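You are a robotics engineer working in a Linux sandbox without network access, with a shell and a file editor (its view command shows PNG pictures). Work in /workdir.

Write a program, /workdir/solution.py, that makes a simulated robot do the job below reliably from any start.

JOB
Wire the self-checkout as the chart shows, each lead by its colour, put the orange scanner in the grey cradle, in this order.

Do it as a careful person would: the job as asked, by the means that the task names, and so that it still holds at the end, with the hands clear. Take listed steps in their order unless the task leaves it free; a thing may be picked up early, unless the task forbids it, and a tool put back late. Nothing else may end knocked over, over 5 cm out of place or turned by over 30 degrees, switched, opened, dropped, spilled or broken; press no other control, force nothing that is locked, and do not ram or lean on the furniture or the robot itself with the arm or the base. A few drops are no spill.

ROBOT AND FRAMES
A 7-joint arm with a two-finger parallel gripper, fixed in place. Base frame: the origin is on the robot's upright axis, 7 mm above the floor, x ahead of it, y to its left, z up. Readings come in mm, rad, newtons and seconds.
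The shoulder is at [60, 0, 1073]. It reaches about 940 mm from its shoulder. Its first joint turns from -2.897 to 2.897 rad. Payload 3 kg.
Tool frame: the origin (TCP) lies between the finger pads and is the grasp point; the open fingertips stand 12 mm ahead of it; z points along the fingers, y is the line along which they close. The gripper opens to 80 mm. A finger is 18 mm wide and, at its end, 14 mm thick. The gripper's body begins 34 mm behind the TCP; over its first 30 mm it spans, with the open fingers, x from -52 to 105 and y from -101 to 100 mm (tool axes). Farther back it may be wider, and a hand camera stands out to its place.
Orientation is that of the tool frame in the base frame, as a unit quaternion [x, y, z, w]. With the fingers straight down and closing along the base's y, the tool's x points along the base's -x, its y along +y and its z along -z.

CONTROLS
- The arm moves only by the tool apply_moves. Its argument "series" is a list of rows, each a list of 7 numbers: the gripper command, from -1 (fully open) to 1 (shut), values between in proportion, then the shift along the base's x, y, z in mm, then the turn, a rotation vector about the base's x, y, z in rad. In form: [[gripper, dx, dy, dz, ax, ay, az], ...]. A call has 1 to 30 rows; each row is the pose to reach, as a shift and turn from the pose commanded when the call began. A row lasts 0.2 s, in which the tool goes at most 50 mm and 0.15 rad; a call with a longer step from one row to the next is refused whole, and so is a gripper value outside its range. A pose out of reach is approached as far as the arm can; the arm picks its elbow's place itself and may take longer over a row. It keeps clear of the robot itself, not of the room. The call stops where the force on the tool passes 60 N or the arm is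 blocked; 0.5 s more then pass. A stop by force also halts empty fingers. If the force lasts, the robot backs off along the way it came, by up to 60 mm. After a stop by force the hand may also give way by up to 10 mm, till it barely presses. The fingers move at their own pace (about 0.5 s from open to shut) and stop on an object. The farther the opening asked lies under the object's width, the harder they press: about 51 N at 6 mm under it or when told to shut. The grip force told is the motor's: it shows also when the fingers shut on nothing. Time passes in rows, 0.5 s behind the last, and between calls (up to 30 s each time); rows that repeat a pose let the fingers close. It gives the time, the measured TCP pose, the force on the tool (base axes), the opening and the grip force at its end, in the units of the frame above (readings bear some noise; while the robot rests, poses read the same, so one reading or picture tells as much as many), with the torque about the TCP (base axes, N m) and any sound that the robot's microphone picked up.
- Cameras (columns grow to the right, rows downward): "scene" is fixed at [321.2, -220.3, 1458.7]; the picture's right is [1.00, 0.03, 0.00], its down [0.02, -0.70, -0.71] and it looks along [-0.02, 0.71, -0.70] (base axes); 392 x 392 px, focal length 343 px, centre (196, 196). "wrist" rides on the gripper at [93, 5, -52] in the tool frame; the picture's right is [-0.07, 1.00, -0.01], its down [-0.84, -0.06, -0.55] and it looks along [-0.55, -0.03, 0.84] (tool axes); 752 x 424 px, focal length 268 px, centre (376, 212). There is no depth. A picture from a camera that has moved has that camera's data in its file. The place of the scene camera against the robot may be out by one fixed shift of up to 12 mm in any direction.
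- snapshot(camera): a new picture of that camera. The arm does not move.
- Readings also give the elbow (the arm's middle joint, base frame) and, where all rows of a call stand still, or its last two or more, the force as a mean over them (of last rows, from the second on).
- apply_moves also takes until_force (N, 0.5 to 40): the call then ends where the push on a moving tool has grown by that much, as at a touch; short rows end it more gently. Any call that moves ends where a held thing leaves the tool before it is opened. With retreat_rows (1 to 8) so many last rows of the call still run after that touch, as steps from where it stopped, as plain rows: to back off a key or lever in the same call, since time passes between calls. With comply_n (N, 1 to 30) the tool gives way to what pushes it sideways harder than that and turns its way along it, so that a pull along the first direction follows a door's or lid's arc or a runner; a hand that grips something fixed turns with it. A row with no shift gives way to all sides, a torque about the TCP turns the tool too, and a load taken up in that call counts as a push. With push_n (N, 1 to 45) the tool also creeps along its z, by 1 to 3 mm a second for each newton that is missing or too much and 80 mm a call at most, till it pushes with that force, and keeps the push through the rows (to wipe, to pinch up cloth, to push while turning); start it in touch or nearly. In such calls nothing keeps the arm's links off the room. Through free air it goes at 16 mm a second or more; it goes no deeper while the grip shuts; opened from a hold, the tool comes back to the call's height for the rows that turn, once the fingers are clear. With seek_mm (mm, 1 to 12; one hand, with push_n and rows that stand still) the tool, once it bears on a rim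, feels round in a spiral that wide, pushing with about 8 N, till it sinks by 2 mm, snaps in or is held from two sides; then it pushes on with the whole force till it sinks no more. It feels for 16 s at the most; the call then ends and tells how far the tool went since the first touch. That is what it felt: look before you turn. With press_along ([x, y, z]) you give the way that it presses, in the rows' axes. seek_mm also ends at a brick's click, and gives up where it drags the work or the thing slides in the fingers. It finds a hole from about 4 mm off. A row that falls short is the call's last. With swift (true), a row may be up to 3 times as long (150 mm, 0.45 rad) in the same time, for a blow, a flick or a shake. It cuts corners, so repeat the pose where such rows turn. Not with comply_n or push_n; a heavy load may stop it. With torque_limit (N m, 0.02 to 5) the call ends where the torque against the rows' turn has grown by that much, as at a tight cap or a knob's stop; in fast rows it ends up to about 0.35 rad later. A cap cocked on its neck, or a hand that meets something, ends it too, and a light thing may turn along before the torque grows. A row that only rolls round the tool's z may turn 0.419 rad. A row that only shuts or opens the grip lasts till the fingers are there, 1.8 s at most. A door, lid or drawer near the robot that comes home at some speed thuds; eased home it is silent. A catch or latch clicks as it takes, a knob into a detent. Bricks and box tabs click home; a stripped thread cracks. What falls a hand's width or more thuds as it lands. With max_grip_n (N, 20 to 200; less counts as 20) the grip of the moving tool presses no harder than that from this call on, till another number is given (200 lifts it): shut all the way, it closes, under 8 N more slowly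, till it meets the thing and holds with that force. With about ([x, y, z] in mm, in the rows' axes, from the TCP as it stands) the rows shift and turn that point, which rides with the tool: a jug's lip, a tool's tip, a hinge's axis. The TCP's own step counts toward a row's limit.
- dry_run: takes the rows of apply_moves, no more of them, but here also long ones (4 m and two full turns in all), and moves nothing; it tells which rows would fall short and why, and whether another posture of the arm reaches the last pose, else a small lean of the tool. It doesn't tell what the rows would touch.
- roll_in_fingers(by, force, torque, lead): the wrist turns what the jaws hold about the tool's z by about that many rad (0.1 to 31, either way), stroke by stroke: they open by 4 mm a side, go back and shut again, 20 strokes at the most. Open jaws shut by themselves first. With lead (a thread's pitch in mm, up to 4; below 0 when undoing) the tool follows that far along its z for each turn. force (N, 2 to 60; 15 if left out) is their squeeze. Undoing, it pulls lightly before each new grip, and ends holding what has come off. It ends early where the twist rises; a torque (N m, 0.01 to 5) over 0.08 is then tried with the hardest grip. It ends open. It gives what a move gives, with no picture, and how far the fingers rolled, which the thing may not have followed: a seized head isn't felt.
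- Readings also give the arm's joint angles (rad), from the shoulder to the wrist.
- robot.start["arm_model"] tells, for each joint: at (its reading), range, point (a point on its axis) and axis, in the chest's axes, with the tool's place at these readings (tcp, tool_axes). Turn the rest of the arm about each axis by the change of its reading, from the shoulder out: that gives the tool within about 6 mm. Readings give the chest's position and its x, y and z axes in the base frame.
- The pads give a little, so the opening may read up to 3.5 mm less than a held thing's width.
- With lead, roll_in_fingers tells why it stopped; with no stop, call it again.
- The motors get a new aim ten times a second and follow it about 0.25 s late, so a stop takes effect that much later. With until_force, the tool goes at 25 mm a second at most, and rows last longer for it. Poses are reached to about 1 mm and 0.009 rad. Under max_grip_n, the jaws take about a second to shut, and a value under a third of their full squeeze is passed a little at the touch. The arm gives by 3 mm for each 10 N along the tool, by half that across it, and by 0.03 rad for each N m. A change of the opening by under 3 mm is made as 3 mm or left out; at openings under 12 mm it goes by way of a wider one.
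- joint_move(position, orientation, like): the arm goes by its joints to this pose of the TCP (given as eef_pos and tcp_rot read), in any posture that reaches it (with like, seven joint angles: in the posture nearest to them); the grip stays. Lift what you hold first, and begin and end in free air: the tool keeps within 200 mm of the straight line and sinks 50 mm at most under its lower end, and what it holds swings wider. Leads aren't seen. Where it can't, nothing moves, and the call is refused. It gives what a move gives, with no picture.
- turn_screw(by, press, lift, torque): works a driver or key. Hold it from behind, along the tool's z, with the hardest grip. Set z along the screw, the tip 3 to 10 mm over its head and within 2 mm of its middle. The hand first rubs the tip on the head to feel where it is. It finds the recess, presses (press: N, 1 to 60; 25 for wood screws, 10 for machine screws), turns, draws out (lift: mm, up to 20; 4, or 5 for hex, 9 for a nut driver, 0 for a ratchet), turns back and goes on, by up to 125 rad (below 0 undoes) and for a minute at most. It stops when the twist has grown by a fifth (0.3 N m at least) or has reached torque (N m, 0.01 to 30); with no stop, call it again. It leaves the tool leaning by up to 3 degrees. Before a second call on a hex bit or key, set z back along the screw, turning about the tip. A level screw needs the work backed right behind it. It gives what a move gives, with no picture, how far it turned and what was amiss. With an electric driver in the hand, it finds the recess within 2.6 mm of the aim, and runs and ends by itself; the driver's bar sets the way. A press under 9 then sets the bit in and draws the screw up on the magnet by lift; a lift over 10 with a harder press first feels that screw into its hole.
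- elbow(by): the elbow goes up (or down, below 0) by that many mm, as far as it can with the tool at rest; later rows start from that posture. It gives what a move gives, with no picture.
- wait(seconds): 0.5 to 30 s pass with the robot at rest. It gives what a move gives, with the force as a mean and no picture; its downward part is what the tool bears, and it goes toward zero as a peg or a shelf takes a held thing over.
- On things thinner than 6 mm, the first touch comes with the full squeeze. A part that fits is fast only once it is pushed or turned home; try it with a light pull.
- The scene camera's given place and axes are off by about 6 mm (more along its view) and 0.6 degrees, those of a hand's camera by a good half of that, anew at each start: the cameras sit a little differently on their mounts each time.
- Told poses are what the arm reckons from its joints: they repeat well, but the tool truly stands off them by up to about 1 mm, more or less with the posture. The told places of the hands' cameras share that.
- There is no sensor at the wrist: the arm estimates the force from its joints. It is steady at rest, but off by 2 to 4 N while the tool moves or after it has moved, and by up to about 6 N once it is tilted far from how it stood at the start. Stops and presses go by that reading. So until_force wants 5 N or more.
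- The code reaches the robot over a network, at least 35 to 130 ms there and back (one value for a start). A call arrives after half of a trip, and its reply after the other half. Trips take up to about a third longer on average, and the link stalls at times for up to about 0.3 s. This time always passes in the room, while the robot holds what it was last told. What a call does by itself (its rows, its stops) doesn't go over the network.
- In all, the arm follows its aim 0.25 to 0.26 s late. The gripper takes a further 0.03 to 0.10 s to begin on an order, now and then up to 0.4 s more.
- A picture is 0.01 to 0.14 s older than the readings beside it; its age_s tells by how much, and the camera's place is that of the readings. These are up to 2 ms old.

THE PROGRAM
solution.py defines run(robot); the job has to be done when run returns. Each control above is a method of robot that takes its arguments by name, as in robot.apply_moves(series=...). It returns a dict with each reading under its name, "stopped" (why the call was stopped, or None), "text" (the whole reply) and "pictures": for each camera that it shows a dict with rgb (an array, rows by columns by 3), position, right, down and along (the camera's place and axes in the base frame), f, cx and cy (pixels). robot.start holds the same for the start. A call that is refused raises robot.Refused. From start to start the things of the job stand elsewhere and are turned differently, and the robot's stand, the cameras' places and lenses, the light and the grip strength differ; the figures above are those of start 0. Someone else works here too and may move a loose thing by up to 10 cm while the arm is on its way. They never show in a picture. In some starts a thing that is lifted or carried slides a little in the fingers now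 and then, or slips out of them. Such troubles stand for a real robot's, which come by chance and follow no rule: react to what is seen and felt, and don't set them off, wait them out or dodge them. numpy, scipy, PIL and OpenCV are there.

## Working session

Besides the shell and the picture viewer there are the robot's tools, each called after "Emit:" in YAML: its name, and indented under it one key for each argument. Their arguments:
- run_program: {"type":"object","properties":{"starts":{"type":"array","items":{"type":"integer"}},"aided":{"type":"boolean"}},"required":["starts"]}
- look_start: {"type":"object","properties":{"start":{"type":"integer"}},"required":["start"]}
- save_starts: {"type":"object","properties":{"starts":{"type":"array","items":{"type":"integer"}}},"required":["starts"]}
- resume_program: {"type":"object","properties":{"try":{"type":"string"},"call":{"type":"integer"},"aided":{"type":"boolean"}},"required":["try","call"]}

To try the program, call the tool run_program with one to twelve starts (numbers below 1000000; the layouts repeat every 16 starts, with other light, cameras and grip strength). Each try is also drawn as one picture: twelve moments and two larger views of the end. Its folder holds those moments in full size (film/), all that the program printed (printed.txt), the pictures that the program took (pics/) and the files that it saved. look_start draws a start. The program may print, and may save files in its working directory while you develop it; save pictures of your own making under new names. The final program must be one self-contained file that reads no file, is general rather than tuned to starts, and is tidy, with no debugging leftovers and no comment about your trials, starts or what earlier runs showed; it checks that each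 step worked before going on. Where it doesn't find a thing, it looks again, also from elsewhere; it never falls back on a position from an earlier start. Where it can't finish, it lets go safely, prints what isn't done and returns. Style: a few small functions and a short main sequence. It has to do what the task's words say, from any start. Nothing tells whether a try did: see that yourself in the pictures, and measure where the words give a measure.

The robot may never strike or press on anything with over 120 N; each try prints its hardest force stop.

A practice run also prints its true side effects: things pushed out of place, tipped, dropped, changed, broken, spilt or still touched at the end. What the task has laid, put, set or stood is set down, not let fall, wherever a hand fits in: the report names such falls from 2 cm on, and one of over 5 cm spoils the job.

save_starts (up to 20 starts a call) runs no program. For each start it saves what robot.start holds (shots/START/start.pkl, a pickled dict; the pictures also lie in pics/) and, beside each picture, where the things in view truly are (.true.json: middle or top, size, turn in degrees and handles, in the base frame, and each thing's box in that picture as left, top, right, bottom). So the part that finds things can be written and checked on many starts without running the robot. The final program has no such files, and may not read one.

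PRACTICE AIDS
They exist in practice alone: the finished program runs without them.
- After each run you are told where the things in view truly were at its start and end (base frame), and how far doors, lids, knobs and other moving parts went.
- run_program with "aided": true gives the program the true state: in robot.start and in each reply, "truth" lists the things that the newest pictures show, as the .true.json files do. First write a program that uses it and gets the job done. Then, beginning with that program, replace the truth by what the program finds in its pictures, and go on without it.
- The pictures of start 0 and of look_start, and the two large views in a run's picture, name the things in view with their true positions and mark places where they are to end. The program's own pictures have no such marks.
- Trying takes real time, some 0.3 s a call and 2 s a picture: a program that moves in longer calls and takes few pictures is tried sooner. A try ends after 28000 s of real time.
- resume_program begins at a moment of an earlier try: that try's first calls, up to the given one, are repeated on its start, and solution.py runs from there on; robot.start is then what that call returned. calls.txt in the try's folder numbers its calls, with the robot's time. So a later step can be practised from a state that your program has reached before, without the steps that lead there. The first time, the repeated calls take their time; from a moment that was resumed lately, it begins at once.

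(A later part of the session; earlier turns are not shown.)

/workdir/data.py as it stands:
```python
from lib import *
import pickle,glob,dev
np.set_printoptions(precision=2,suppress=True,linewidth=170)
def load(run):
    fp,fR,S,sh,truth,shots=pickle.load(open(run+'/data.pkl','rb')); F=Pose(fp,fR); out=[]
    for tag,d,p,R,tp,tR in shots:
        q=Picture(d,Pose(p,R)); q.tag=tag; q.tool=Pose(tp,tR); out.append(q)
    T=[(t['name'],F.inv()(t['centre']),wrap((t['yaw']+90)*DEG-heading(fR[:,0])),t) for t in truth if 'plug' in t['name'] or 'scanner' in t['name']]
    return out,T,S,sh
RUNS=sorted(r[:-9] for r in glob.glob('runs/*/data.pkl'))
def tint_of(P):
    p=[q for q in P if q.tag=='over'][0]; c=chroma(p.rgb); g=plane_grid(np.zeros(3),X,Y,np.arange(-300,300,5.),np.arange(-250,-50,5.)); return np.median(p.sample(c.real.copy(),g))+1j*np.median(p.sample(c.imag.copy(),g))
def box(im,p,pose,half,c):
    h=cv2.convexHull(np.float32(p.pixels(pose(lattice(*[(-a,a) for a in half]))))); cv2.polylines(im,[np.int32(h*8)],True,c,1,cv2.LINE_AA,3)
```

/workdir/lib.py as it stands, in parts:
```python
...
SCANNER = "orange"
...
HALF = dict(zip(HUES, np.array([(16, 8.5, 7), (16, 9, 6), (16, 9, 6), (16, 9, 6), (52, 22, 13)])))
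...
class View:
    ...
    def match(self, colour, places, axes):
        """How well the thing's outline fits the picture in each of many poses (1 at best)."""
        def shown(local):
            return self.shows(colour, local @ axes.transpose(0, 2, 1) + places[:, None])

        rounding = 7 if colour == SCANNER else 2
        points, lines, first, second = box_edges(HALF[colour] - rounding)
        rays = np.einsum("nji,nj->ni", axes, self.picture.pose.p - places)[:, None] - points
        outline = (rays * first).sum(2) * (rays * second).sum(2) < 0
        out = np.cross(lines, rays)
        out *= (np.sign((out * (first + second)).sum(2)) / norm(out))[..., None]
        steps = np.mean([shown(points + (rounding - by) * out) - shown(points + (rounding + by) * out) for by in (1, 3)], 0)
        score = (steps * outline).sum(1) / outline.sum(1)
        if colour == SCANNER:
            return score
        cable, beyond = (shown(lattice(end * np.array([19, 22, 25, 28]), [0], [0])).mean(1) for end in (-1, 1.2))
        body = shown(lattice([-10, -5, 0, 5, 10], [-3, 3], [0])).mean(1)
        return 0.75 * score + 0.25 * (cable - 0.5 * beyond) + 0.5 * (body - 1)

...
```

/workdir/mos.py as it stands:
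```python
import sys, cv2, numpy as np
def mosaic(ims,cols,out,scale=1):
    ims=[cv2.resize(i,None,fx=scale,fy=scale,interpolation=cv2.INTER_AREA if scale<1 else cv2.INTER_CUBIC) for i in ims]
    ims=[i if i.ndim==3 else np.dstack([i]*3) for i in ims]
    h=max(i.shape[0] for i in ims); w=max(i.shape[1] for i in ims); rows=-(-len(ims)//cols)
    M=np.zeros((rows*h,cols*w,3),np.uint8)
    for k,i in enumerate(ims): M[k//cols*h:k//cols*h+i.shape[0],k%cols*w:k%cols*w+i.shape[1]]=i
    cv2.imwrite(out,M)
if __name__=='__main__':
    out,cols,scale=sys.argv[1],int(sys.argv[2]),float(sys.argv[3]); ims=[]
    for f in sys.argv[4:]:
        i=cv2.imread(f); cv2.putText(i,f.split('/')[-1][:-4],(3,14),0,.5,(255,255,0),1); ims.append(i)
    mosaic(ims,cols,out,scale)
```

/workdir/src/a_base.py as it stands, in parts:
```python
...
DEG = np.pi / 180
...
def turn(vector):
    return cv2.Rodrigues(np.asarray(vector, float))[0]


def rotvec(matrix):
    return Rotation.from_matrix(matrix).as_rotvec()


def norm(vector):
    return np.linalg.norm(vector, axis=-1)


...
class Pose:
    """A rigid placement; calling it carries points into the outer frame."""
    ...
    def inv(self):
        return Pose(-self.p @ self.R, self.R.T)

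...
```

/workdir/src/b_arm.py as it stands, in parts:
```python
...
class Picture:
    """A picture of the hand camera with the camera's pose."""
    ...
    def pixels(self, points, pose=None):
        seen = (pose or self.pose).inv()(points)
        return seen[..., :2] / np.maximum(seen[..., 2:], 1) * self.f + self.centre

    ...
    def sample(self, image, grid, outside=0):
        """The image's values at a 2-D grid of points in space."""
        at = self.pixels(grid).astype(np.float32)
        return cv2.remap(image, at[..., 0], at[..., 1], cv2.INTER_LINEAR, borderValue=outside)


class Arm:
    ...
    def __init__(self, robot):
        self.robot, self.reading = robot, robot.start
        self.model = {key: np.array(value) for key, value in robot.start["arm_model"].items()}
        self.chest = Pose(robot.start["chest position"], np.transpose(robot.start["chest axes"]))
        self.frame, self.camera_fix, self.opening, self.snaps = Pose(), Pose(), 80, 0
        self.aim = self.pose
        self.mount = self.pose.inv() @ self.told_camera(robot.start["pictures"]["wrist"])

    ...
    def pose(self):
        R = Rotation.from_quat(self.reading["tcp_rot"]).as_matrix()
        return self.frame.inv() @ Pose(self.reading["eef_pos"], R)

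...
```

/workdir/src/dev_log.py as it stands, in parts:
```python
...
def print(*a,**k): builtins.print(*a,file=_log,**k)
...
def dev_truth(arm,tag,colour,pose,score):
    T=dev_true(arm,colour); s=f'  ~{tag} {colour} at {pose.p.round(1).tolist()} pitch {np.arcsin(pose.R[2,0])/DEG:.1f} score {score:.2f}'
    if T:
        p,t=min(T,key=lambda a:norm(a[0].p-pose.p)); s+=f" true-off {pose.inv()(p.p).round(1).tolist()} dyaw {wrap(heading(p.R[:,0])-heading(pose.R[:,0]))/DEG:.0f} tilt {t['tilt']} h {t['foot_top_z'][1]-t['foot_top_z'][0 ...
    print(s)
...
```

View /workdir/v/a.png

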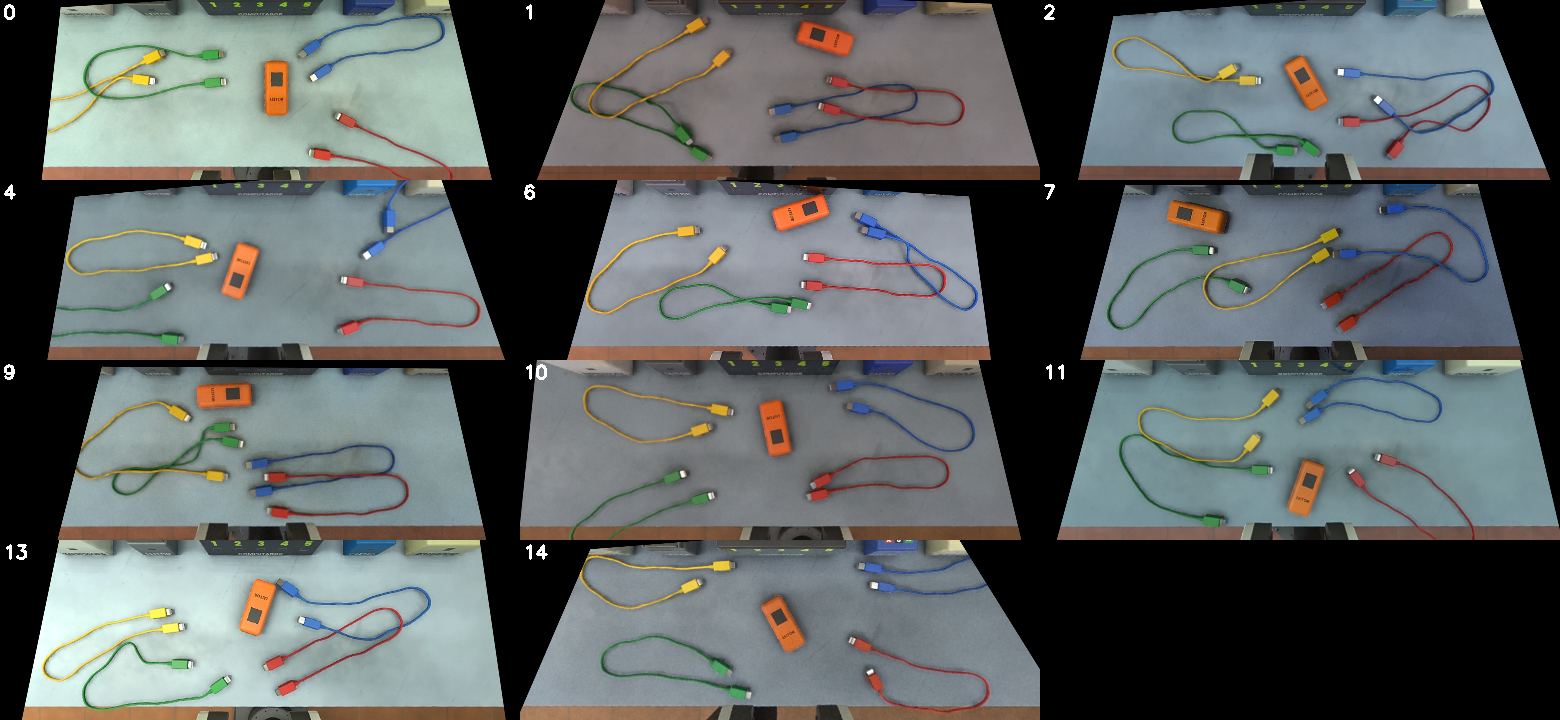

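```bash
cd /workdir && cat > ov.py <<'E'
# mosaic of a run's overview pictures: ov.py run [first last cols scale]
import sys,glob,json,cv2,numpy as np
from mos import mosaic
run=sys.argv[1]; a,b,cols,scale=(list(map(float,sys.argv[2:]))+[0,1e9,4,.5][len(sys.argv)-2:])
fs=sorted(glob.glob(run+'/pics/*_wrist.png'),key=lambda f:int(f.split('/')[-1].split('_')[0]))
J=[json.load(open(f[:-4]+'.json')) for f in fs]
z=np.array([j['position'][2] for j in J]); top=np.sort(z[14:])[-2]
ims=[];last=None
for f,h in zip(fs,z):
    n=int(f.split('/')[-1].split('_')[0])
    if abs(h-top)<8 and a<=n<=b:
        i=cv2.imread(f)[30:320,40:712]
        g=cv2.GaussianBlur(i,(0,0),4).astype(int)
        if last is not None and (abs(g-last).max(2)>18).sum()<2500: continue
        last=g; i=i.copy(); cv2.putText(i,str(n),(3,24),0,.9,(255,255,255),2); ims.append(i)
print(len(ims)); mosaic(ims[:24],int(cols),'v/a.png',scale)
E
python3 ov.py runs/012_start37 0 150 4 .55; ls runs/012_start37/pics | tail -2
```

```text
7
829_wrist.json
829_wrist.png
```

View /workdir/v/a.png

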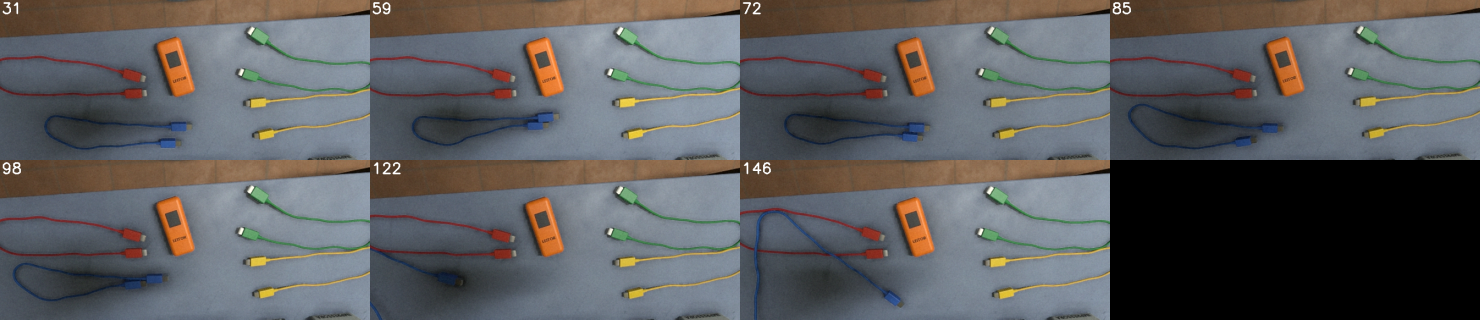

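```bash
cd /workdir && sed -i 's/\[30:320,40:712\]/[20:370]/' ov.py && python3 ov.py runs/012_start37 240 640 4 .5
```

```text
71
```

View /workdir/v/a.png

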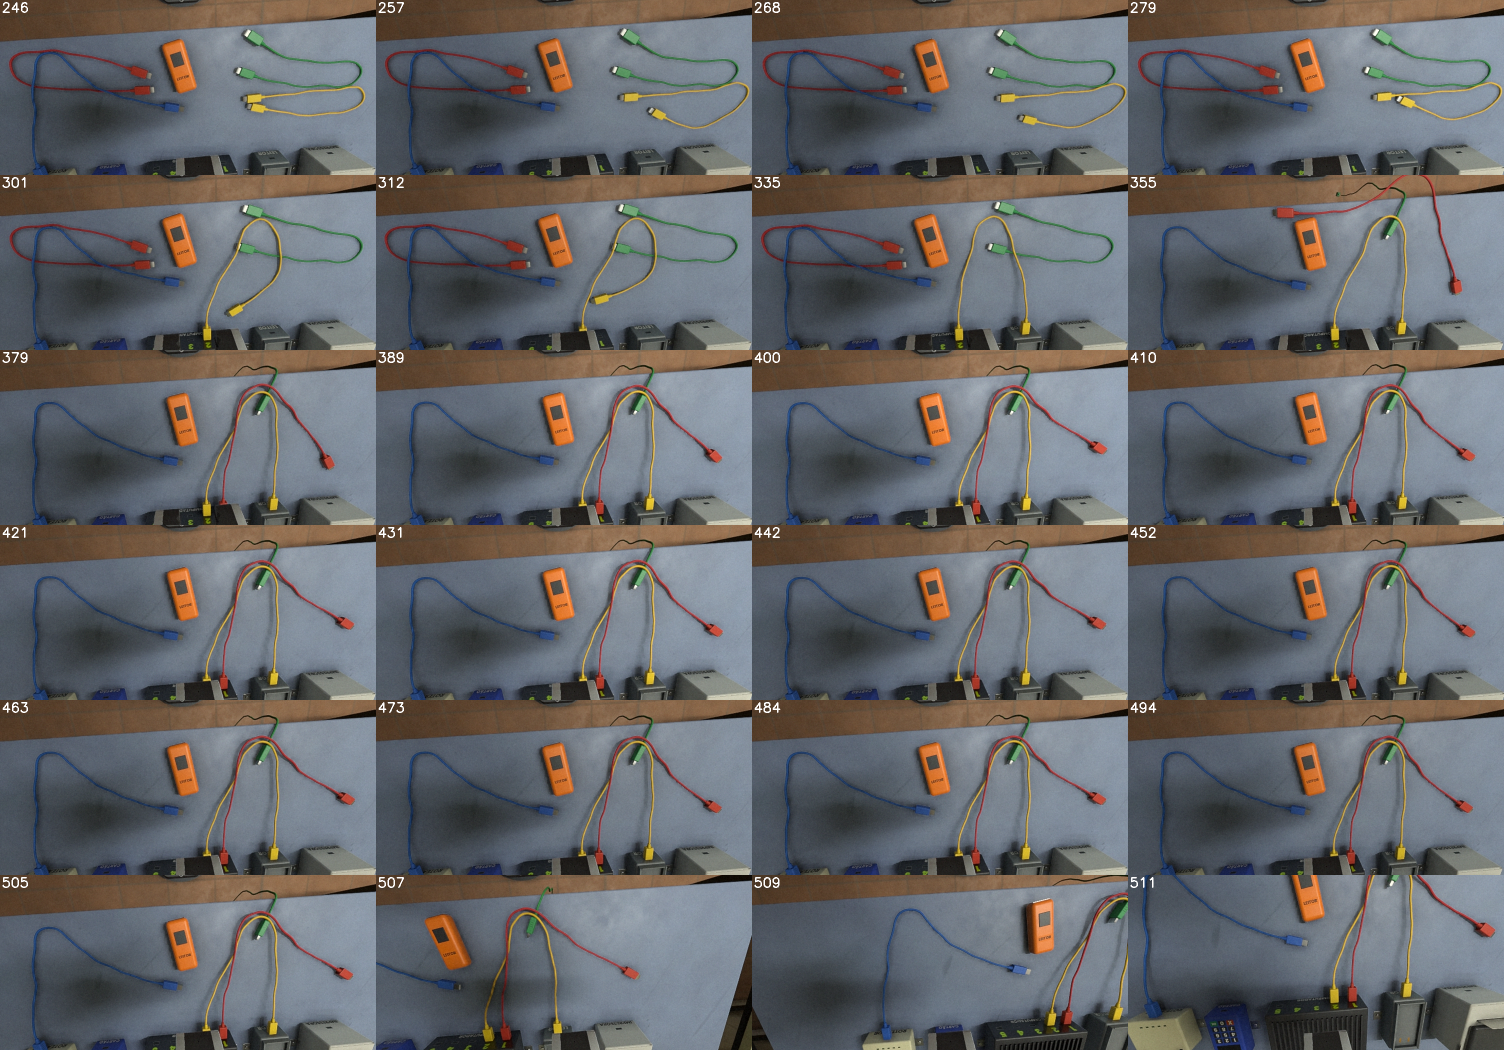

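```bash
cd /workdir && awk '/t 236.7/,/t 290.1/' runs/012_start34/log.txt | ./lg | cut -c1-210; python3 -c "
import json,glob
t=json.load(open(glob.glob('shots/0/pics/*scene.true.json')[0]))
t=t if isinstance(t,list) else t['things']
print([x for x in t if 'blue' in x['name']][:3])"; grep -h "~expected" runs/012_start*/log.txt | sed -E 's/at \[.*score 0.00//' | awk '{printf "%s;", $0}' | sed 's/  ~expected//g; s/ true-off//g'
```

```text
NEXT blue [ -57.52 -174.67    7.  ] -162 router t 236.7
   #158 joint t=238.8 p=[-60.3 -124.6 137.2] F=[1.1 0.6 0.9] w=0.0/42.7 0
  scene b(-57,-176,-168/89) y(-105,-128,-2/91) y(-144,-110,29/78) r(103,-210,-180/93) o(10,-133,121/92)
HOLD blue 0 -3 1.2 29.0 0 side -1 tilt 10
   #160 apply t=240.5 p=[-59.9 -124.7 137.6] F=[1.1 0.5 1.0] w=29.1/0.0 1
   #161 joint t=244.1 p=[-54.7 -174.8 100.6] F=[0.3 0.8 0.5] w=29.1/0.0 0
  ~hover blue at [-58.1 -177.0 7.0] pitch 0.0 score 0.90 true-off [-2.2 -0.4 4.0] dyaw -1 tilt 73 h 30
   #163 apply t=245.2 p=[-55.4 -176.9 40.4] F=[2.2 0.1 0.5] w=29.1/0.1 2
   #164 apply t=247.8 p=[-55.3 -175.7 15.2] F=[-0.1 0.1 0.4] w=29.1/0.0 {'until_force': 7} 10
   #165 apply t=248.8 p=[-55.3 -175.7 15.3] F=[-0.1 0.1 0.4] w=17.1/55.3 1
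   #166 apply t=250.7 p=[-55.6 -176.8 79.9] F=[0.2 -0.4 -0.8] w=17.1/56.8 7
   #167 apply t=256.1 p=[345.5 -84.7 80.5] F=[-0.4 0.7 0.3] w=17.1/55.9 24
  ~expected blue at [345.6 -81.7 72.9] pitch 0.3 score 0.00 true-off [-2.5 0.2 3.1] dyaw 1 tilt 74 h 29
  ~along blue at [345.5 -78.7 73.0] pitch 0.3 score 0.59 true-off [-5.4 0.1 3.1] dyaw 0 tilt 74 h 29
  ~slid blue at [345.2 -80.3 76.0] pitch -1.8 score 0.64 true-off [-3.9 -0.1 -0.1] dyaw 0 tilt 74 h 29
   #169 apply t=257.8 p=[344.6 -41.0 51.8] F=[-0.7 0.6 0.3] w=17.1/56.2 4
   #170 apply t=259.1 p=[345.2 -38.7 37.9] F=[-0.4 0.2 0.5] w=17.1/55.8 {'until_force': 8} 4
   #171 apply t=261.9 p=[345.1 -26.8 39.2] F=[-0.3 -1.5 0.6] w=17.1/56.0 {'until_force': 9} 11 stopped in row 11:  changed by as much as was asked
   #172 apply t=263.9 p=[345.6 -25.4 40.2] F=[-0.1 -1.0 1.3] w=16.5/55.7 {'until_force': 25} 7 stopped in row 7:  changed by as much as was asked
   #173 apply t=266.3 p=[345.6 -22.9 39.7] F=[-8.6 -29.1 15.1] w=16.5/56.0 {'until_force': 40} 9
PUSH [ 0.36 -0.55  1.78] 0
   #174 apply t=267.1 p=[345.6 -22.9 39.6] F=[-8.2 -28.9 15.0] w=16.5/55.8 1
   #175 apply t=268.9 p=[345.6 -23.0 39.4] F=[0.7 1.1 -0.1] w=22.4/0.0 1
   #176 apply t=269.8 p=[344.2 -14.1 33.7] F=[-1.0 0.3 -0.2] w=22.4/0.0 1
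   #177 apply t=270.8 p=[344.7 -14.6 34.0] F=[1.1 -1.4 0.3] w=16.2/56.7 1
   #178 apply t=272.7 p=[345.6 -22.9 38.4] F=[-0.5 -0.7 0.4] w=16.2/56.1 {'until_force': 9} 7
   #179 apply t=274.1 p=[345.6 -18.4 38.5] F=[-0.8 -0.6 0.8] w=16.2/55.5 {'until_force': 25} 4
   #180 apply t=275.3 p=[345.9 -18.4 38.5] F=[-2.3 -11.3 3.4] w=16.2/56.0 {'until_force': 40} 3
PUSH [0.58 4.04 0.58] 0
   #181 apply t=276.1 p=[345.9 -18.4 38.3] F=[-4.2 -14.3 2.9] w=16.2/56.1 1
   #182 apply t=277.5 p=[345.9 -18.1 38.2] F=[0.2 -1.0 0.4] w=22.1/0.0 1
   #183 apply t=278.3 p=[344.4 -14.9 37.4] F=[-0.7 -1.1 1.1] w=22.1/0.1 1
   #184 apply t=279.2 p=[344.5 -14.3 37.6] F=[-0.6 -0.5 0.7] w=0.0/41.8 1
   #185 apply t=281.0 p=[345.4 -21.7 38.6] F=[-1.2 -0.2 0.6] w=0.0/42.0 {'until_force': 9} 6
   #186 apply t=282.4 p=[345.4 -17.5 38.3] F=[-0.3 -0.1 -0.1] w=0.0/41.3 {'until_force': 25} 4
   #187 apply t=283.6 p=[345.8 -12.3 38.6] F=[1.2 1.7 0.7] w=0.0/41.5 {'until_force': 40} 3
PUSH [ 0.5  10.09  0.68] 0
   #188 apply t=284.4 p=[346.6 -12.2 38.1] F=[1.6 0.6 1.1] w=0.0/41.9 1
   #189 apply t=286.1 p=[346.9 -41.7 38.4] F=[0.9 -0.3 0.5] w=0.0/41.5 6
Trying again: the blue plug did not snap into the router
   #190 apply t=287.7 p=[347.6 -40.7 100.4] F=[-0.7 -0.4 0.1] w=0.0/41.8 4
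   #191 joint t=290.1 p=[-2.0 -195.3 257.5] F=[1.1 -1.4 1.0] w=0.0/41.5 0
  scene b(355,-25,120/77) y(-104,-129,-1/85) y(-143,-111,28/72) r(176,-271,-156/91) r(103,-210,-180/90) g(-31,-266,-2/92) g(19,-262,-35/91) o(10,-133,120/90)
NEXT blue [355.07 -25.44   7.  ] 120 router t 290.1
[{'name': 'blue lead', 'centre': [593.0, 296.0, 736.0], 'corners': [[688.0, 241.0, 735.0], [499.0, 387.0, 740.0], [476.0, 337.0, 740.0], [665.0, 211.0, 735.0]], 'top_z': 741.0, 'box': [258, 227, 350, 288]}, {'name': 'blue plug', 'centre': [451.0, 341.0, 740.0], 'size': [17.0, 14.0, 55.0], 'yaw': 80.0, 'tilt': 90, 'foot_top_z': [733.0, 747.0], 'box': [236, 237, 258, 246]}, {'name': 'blue plug', 'centre': [473.0, 387.0, 740.0], 'size': [17.0, 14.0, 55.0], 'yaw': 89.0, 'tilt': 90, 'foot_top_z': [733.0, 747.0], 'box': [244, 224, 264, 232]}]
 blue  [-0.4, -0.1, 0.6] dyaw 1 tilt 86 h 18; blue  [-2.5, 0.2, 3.1] dyaw 1 tilt 74 h 29; yellow  [0.5, -0.0, -0.7] dyaw -0 tilt 90 h 12; red  [1.2, -0.3, -1.2] dyaw 1 tilt 95 h 16; red  [0.5, -0.1, -0.3] dyaw -0 tilt 90 h 12; green  [1.0, -0.3, -0.9] dyaw -1 tilt 90 h 12; green  [0.1, -0.5, -0.2] dyaw -1 tilt 90 h 12; yellow  [-0.0, 0.4, -0.6] dyaw -0 tilt 90 h 12; orange  [0.4, 0.2, -1.0] dyaw 180 tilt 0 h 27; blue  [0.7, -1.0, -0.7] dyaw -0 tilt 90 h 14; blue  [1.4, -0.1, -0.0] dyaw 0 tilt 90 h 14; yellow  [-0.4, -0.6, -0.9] dyaw -1 tilt 90 h 13; yellow  [-0.3, -0.6, -0.4] dyaw -1 tilt 90 h 13; red  [1.4, -0.5, -0.9] dyaw 0 tilt 96 h 18; red  [1.4, -0.9, 0.2] dyaw -1 tilt 90 h 13; blue  [0.9, -1.0, -0.1] dyaw 1 tilt 90 h 15; blue  [0.8, -0.3, -0.3] dyaw 0 tilt 90 h 14; red  [0.8, -0.1, 0.3] dyaw 0 tilt 90 h 13; yellow  [1.5, 0.4, -1.3] dyaw -0 tilt 90 h 12; yellow  [1.8, 0.6, -0.7] dyaw 0 tilt 90 h 12; red  [0.5, 0.4, -0.9] dyaw 0 tilt 90 h 12; red  [1.8, 0.3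, -0.9] dyaw -0 tilt 90 h 12; green  [1.3, -0.3, -0.8] dyaw -1 tilt 90 h 12; green  [1.6, 0.1, -0.8] dyaw 1 tilt 91 h 14; blue  [0.6, -0.7, 0.2] dyaw -0 tilt 90 h 14; blue  [0.2, -0.6, 0.2] dyaw -1 tilt 90 h 14; yellow  [0.2, 0.1, -0.7] dyaw -1 tilt 90 h 12; yellow  [0.0, -0.5, -0.3] dyaw -1 tilt 90 h 13; red  [1.6, -0.3, -0.0] dyaw 1 tilt 90 h 12; red  [0.9, -0.0, -0.5] dyaw -0 tilt 90 h 12; green  [-1.2, -0.5, -0.3] dyaw -1 tilt 91 h 12; green  [0.6, -0.6, -0.2] dyaw 1 tilt 90 h 13; orange  [-1.1, -0.6, -0.3] dyaw 179 tilt 0 h 26;
```

```bash
cd /workdir && cat > t2.py <<'E'
from data import *
from mos import mosaic
ims=[]
for r in (34,47):
  for colour,d,p,R,tp,tR,ep,eR,m,T in pickle.load(open(f'runs/012_start{r}/held.pkl','rb')):
    q=Picture(d,Pose(p,R)); c=q.pixels(tp).astype(int)
    im=q.rgb[...,::-1].copy()
    ims.append(im[c[1]-65:c[1]+65,c[0]-55:c[0]+55])
mosaic(ims[:16],8,'v/a.png',1.8)
E
python3 t2.py
```

```text
(no output)
```

View /workdir/v/a.png

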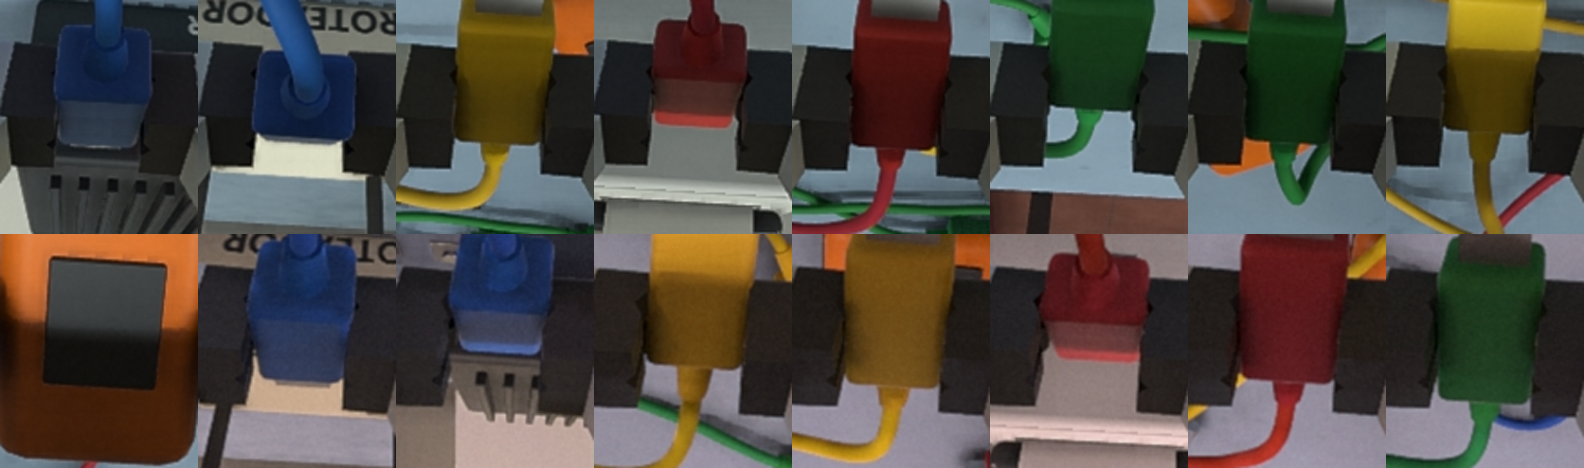

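```bash
cd /workdir && cat > t3.py <<'E'
from data import *
from mos import mosaic
import sys
D=[]
for f in sorted(glob.glob('runs/*/held.pkl')):
  for colour,d,p,R,tp,tR,ep,eR,m,T in pickle.load(open(f,'rb')):
    if colour==SCANNER: continue
    a,b,t=min(T,key=lambda t:norm(t[0]-ep)); true=Pose(a,b@turn(-(t['tilt']-90)*DEG*Y))
    D.append((colour,Picture(d,Pose(p,R)),Pose(tp,tR),Pose(ep,eR),np.float32(m)/255,true))
def outline(colour,eye,r):
    P=[]
    half=HALF[colour]-r
    for axis,a,b in product(range(3),(-1,1),(-1,1)):
        line,first,second=np.roll(np.eye(3),-axis,0)
        for part in (np.linspace(-.9,.9,10),(-.95,-.85,-.75,-.65,.65,.75,.85,.95),(-.6,0,.6))[axis]:
            P.append(((part*line+a*first+b*second)*half,line,a*first,b*second))
    points,lines,first,second=np.swapaxes(P,0,1); rays=eye-points
    o=(rays*first).sum(1)*(rays*second).sum(1)<0
    out=np.cross(lines,rays); out*=(np.sign((out*(first+second)).sum(1))/norm(out))[:,None]
    return (points+r*out)[o],out[o]
if __name__=='__main__':
  ims=[]
  for colour,q,tool,exp,m,true in D[:3]+D[3:4]+D[9:11]+D[14:16]:
    c=q.pixels(exp.p).astype(int); S=4; o=c-[45,65]
    im=cv2.resize(q.rgb[o[1]:o[1]+130,o[0]:o[0]+90,::-1],None,fx=S,fy=S,interpolation=cv2.INTER_CUBIC)
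    im=np.uint8(255*(im/255)**.7)
    pts,_=outline(colour,true.inv()(q.pose.p),1.5)
    for u in (q.pixels(true(pts))-o+.5)*S-.5: cv2.circle(im,tuple(np.int32(u)),1,(255,255,255),-1)
    ims.append(im)
  mosaic(ims,4,'v/a.png')
E
python3 t3.py
```

```text
(no output)
```

View /workdir/v/a.png

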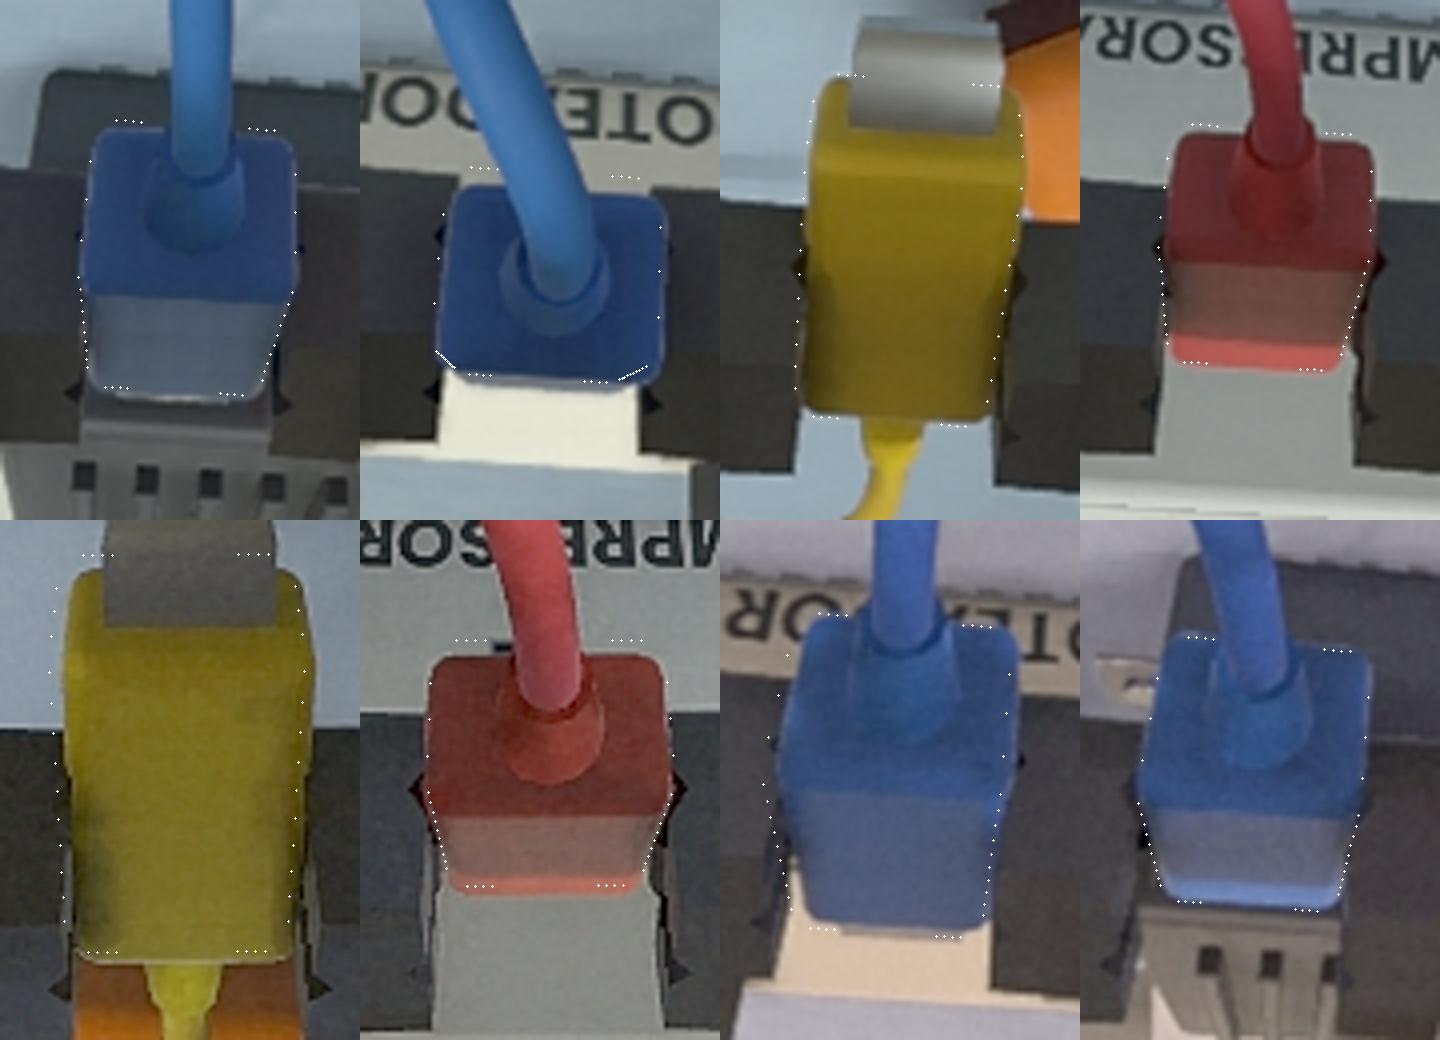

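```bash
cd /workdir && cat > t4.py <<'E'
from t3 import *
def edges(half):
    P=[]
    for axis,a,b in product(range(3),(-1,1),(-1,1)):
        line,first,second=np.roll(np.eye(3),-axis,0); f,s=a*first,b*second
        r=0 if (f+s)[0]<0 else (RF if (f+s)[0]>0 else 2)
        if (f+s)[0]>0 and (f+s)[2]<0: parts=(-.85,.85)
        else: parts=(np.linspace(-.9,.8,8),(-.75,-.65,-.55,.55,.65,.75),(-.5,0,.5))[axis]
        for part in parts: P.append(np.r_[(part*line+f+s)*half-r*(f+s),line,f,s,r])
    P=np.array(P); return P[:,:3],P[:,3:6],P[:,6:9],P[:,9:12],P[:,12:]
def score(q,m,img,colour,places,axes,w):
    points,lines,first,second,r=edges(HALF[colour])
    W=lambda l:l@axes.transpose(0,2,1)+places[:,None]
    rays=np.einsum("nji,nj->ni",axes,q.pose.p-places)[:,None]-points
    o=(rays*first).sum(2)*(rays*second).sum(2)<0
    out=np.cross(lines,rays); wt=o*norm(out)/norm(rays); out*=(np.sign((out*(first+second)).sum(2))/norm(out))[...,None]
    st=np.mean([q.sample(m,W(points+(r-b)*out))-q.sample(m,W(points+(r+b)*out)) for b in (1,3)],0)
    g=norm(q.sample(img,W(points+(r-.35)*out))-q.sample(img,W(points+(r+.35)*out)))/(norm(q.sample(img,W(points+(r-1.2)*out))-q.sample(img,W(points+(r+1.2)*out)))+15)
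    return ((st*WM+w*np.minimum(g,1))*wt).sum(1)/wt.sum(1)
def cem(q,m,colour,pose):
    img=q.rgb.astype(np.float32); rng=np.random.default_rng(0); sd=np.array([3,.6,3,.01,.15,.01]); mean=np.zeros(6); cov=np.diag(sd**2)
    for it in range(14):
        ch=rng.multivariate_normal(mean,cov,600)
        s=score(q,m,img,colour,pose(ch[:,:3]),pose.R@Rotation.from_rotvec(ch[:,3:]).as_matrix(),1)-PR*((ch/sd)**2).sum(1)
        e=ch[np.argsort(-s)[:60]]; cov=(e-mean).T@(e-mean)/60; mean=e.mean(0)
    return pose@Pose(mean[:3],turn(mean[3:])),s.max()
for RF,WM,PR in ((2,.5,.003),(3,.5,.003)):
  E=[];rng=np.random.default_rng(1)
  for colour,q,tool,exp,m,true in D:
    init=exp@Pose(rng.normal(size=3)*[2,0,2],turn(rng.normal()*.1*Y))
    f,s=cem(q,m,colour,init); d=true.inv()@f; e=np.r_[d.p,rotvec(d.R)[1]/DEG,np.sign(true.R[:,0]@tool.R[:,0])]; E.append(e)
    if RF==2: print(colour[0],e.round(1),round(s,2),end='; ')
  E=np.array(E); print()
  for sd in (1,-1): print(RF,WM,sd,E[E[:,4]==sd].mean(0),E[E[:,4]==sd].std(0))
E
time python3 t4.py
```

```text
b [ 0.2 -0.   0.8 -0.  -1. ] 1.07; b [ 0.4  0.2  0.6  3.1 -1. ] 1.16; y [ 0.2 -0.5 -0.3 -3.6  1. ] 1.16; r [ 0.1  0.1  0.7  1.9 -1. ] 1.16; r [-0.5 -0.6  0.2 -4.   1. ] 1.21; g [-0.2  0.1 -0.3 -2.4  1. ] 1.19; g [-0.5  0.  -1.5 -3.4  1. ] 1.06; y [ 0.1 -0.7 -0.4 -4.2  1. ] 1.1; y [-1.1 -0.6  0.7 -4.9  1. ] 1.18; y [-1.  -0.7 -0.2 -2.2  1. ] 1.3; r [ 0.4 -0.2  1.   1.6 -1. ] 1.28; r [-1.9 -0.4 -1.5 -2.5  1. ] 1.21; g [-1.  -0.1  0.3 -0.9  1. ] 1.31; g [-1.5 -0.2  0.3 -3.   1. ] 1.29; b [ 0.6  0.6 -0.7 -0.1 -1. ] 1.13; b [-0.8  0.1  0.1  0.4 -1. ] 1.13; y [ 0.6  0.   1.  -6.9  1. ] 1.0; y [-0.1  0.4  0.4 -3.4  1. ] 1.09; r [ 0.2  0.2  0.1  1.  -1. ] 1.1; r [-1.1  0.5 -0.8 -3.3  1. ] 1.1; g [ 0.4  0.8  0.3 -3.6  1. ] 1.16; g [-0.6  0.5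  0.9  1.4 -1. ] 1.29; 
2 0.5 1 [-0.55 -0.14 -0.13 -3.44  1.  ] [0.73 0.46 0.72 1.34 0.  ]
2 0.5 -1 [ 0.04  0.17  0.44  1.15 -1.  ] [0.47 0.24 0.51 1.   0.  ]

3 0.5 1 [-0.   -0.16  0.09 -2.45  1.  ] [0.79 0.47 0.48 1.23 0.  ]
3 0.5 -1 [ 0.06  0.18  0.5   0.8  -1.  ] [0.41 0.26 0.48 1.29 0.  ]
real	0m13.710s
user	0m13.644s
sys	0m0.178s
```

```bash
cd /workdir && python3 ov.py runs/012_start47 100 290 3 .68; grep -h -B2 "did not shut" runs/012_start*/log.txt | grep -v Trying | ./lg | cut -c1-100; ./sm runs/012_start39 | tail -8; sed -n 360,368p runs/012_start47/log.txt | ./lg | cut -c1-140
```

```text
11
   #230 apply t=359.9 p=[-151.5 -115.3 20.9] F=[-1.0 0.7 3.5] w=0.0/44.3 1
   #231 apply t=360.9 p=[-151.6 -115.7 19.8] F=[-1.1 -0.0 1.5] w=30.0/0.1 1
--
   #479 apply t=848.6 p=[430.4 -116.5 13.2] F=[-0.3 -0.4 -0.5] w=19.9/55.8 1
   #480 apply t=849.9 p=[430.4 -116.5 13.2] F=[-0.3 -0.4 -0.5] w=29.1/0.0 1
--
   #491 apply t=868.5 p=[429.8 -117.2 13.1] F=[0.1 0.8 1.1] w=19.6/55.4 1
   #492 apply t=869.5 p=[429.8 -117.2 13.1] F=[0.1 0.8 1.1] w=28.6/0.0 1
--
   #238 apply t=393.4 p=[-147.9 -214.2 14.8] F=[0.9 -1.6 1.6] w=11.1/38.9 1
   #239 apply t=394.4 p=[-147.8 -214.3 14.8] F=[0.7 -1.8 1.4] w=30.3/0.0 1
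SETDOWN [-0.46 0.71 0.12]
HOLD orange 0 -10 12.5 60.0 0 side 1 tilt 10
STAGE [-190. -149. 13.]
SETDOWN [-0.74 0.52 0.42]
HOLD orange 0 -10 12.5 60.0 0 side 1 tilt 10
STAGE [-190. -149. 13.]
SETDOWN [-0.18 0.95 0.52]
RESULT 6 False
   #255 joint t=422.6 p=[-170.7 -204.4 100.4] F=[0.2 -0.5 1.0] w=24.0/0.0 0
  ~hover green at [-170.3 -204.7 6.0] pitch 0.0 score 0.79 true-off [-0.5 0.0 0.0] dyaw 1 tilt 90 h 12
   #257 apply t=423.8 p=[-169.4 -205.1 41.1] F=[-0.7 -1.7 1.9] w=24.0/0.0 2
   #258 apply t=426.4 p=[-169.0 -205.5 14.4] F=[0.7 0.7 1.2] w=24.0/0.0 {'until_force': 7} 10
   #259 apply t=427.4 p=[-169.0 -205.5 14.5] F=[-0.0 0.4 2.2] w=17.1/39.0 1
   #260 apply t=429.4 p=[-168.7 -205.6 79.7] F=[0.5 -0.9 -1.7] w=17.1/39.0 7
   #261 apply t=434.4 p=[200.3 -79.9 79.9] F=[-0.5 -1.3 -0.4] w=17.1/38.7 22 heard: pop
```

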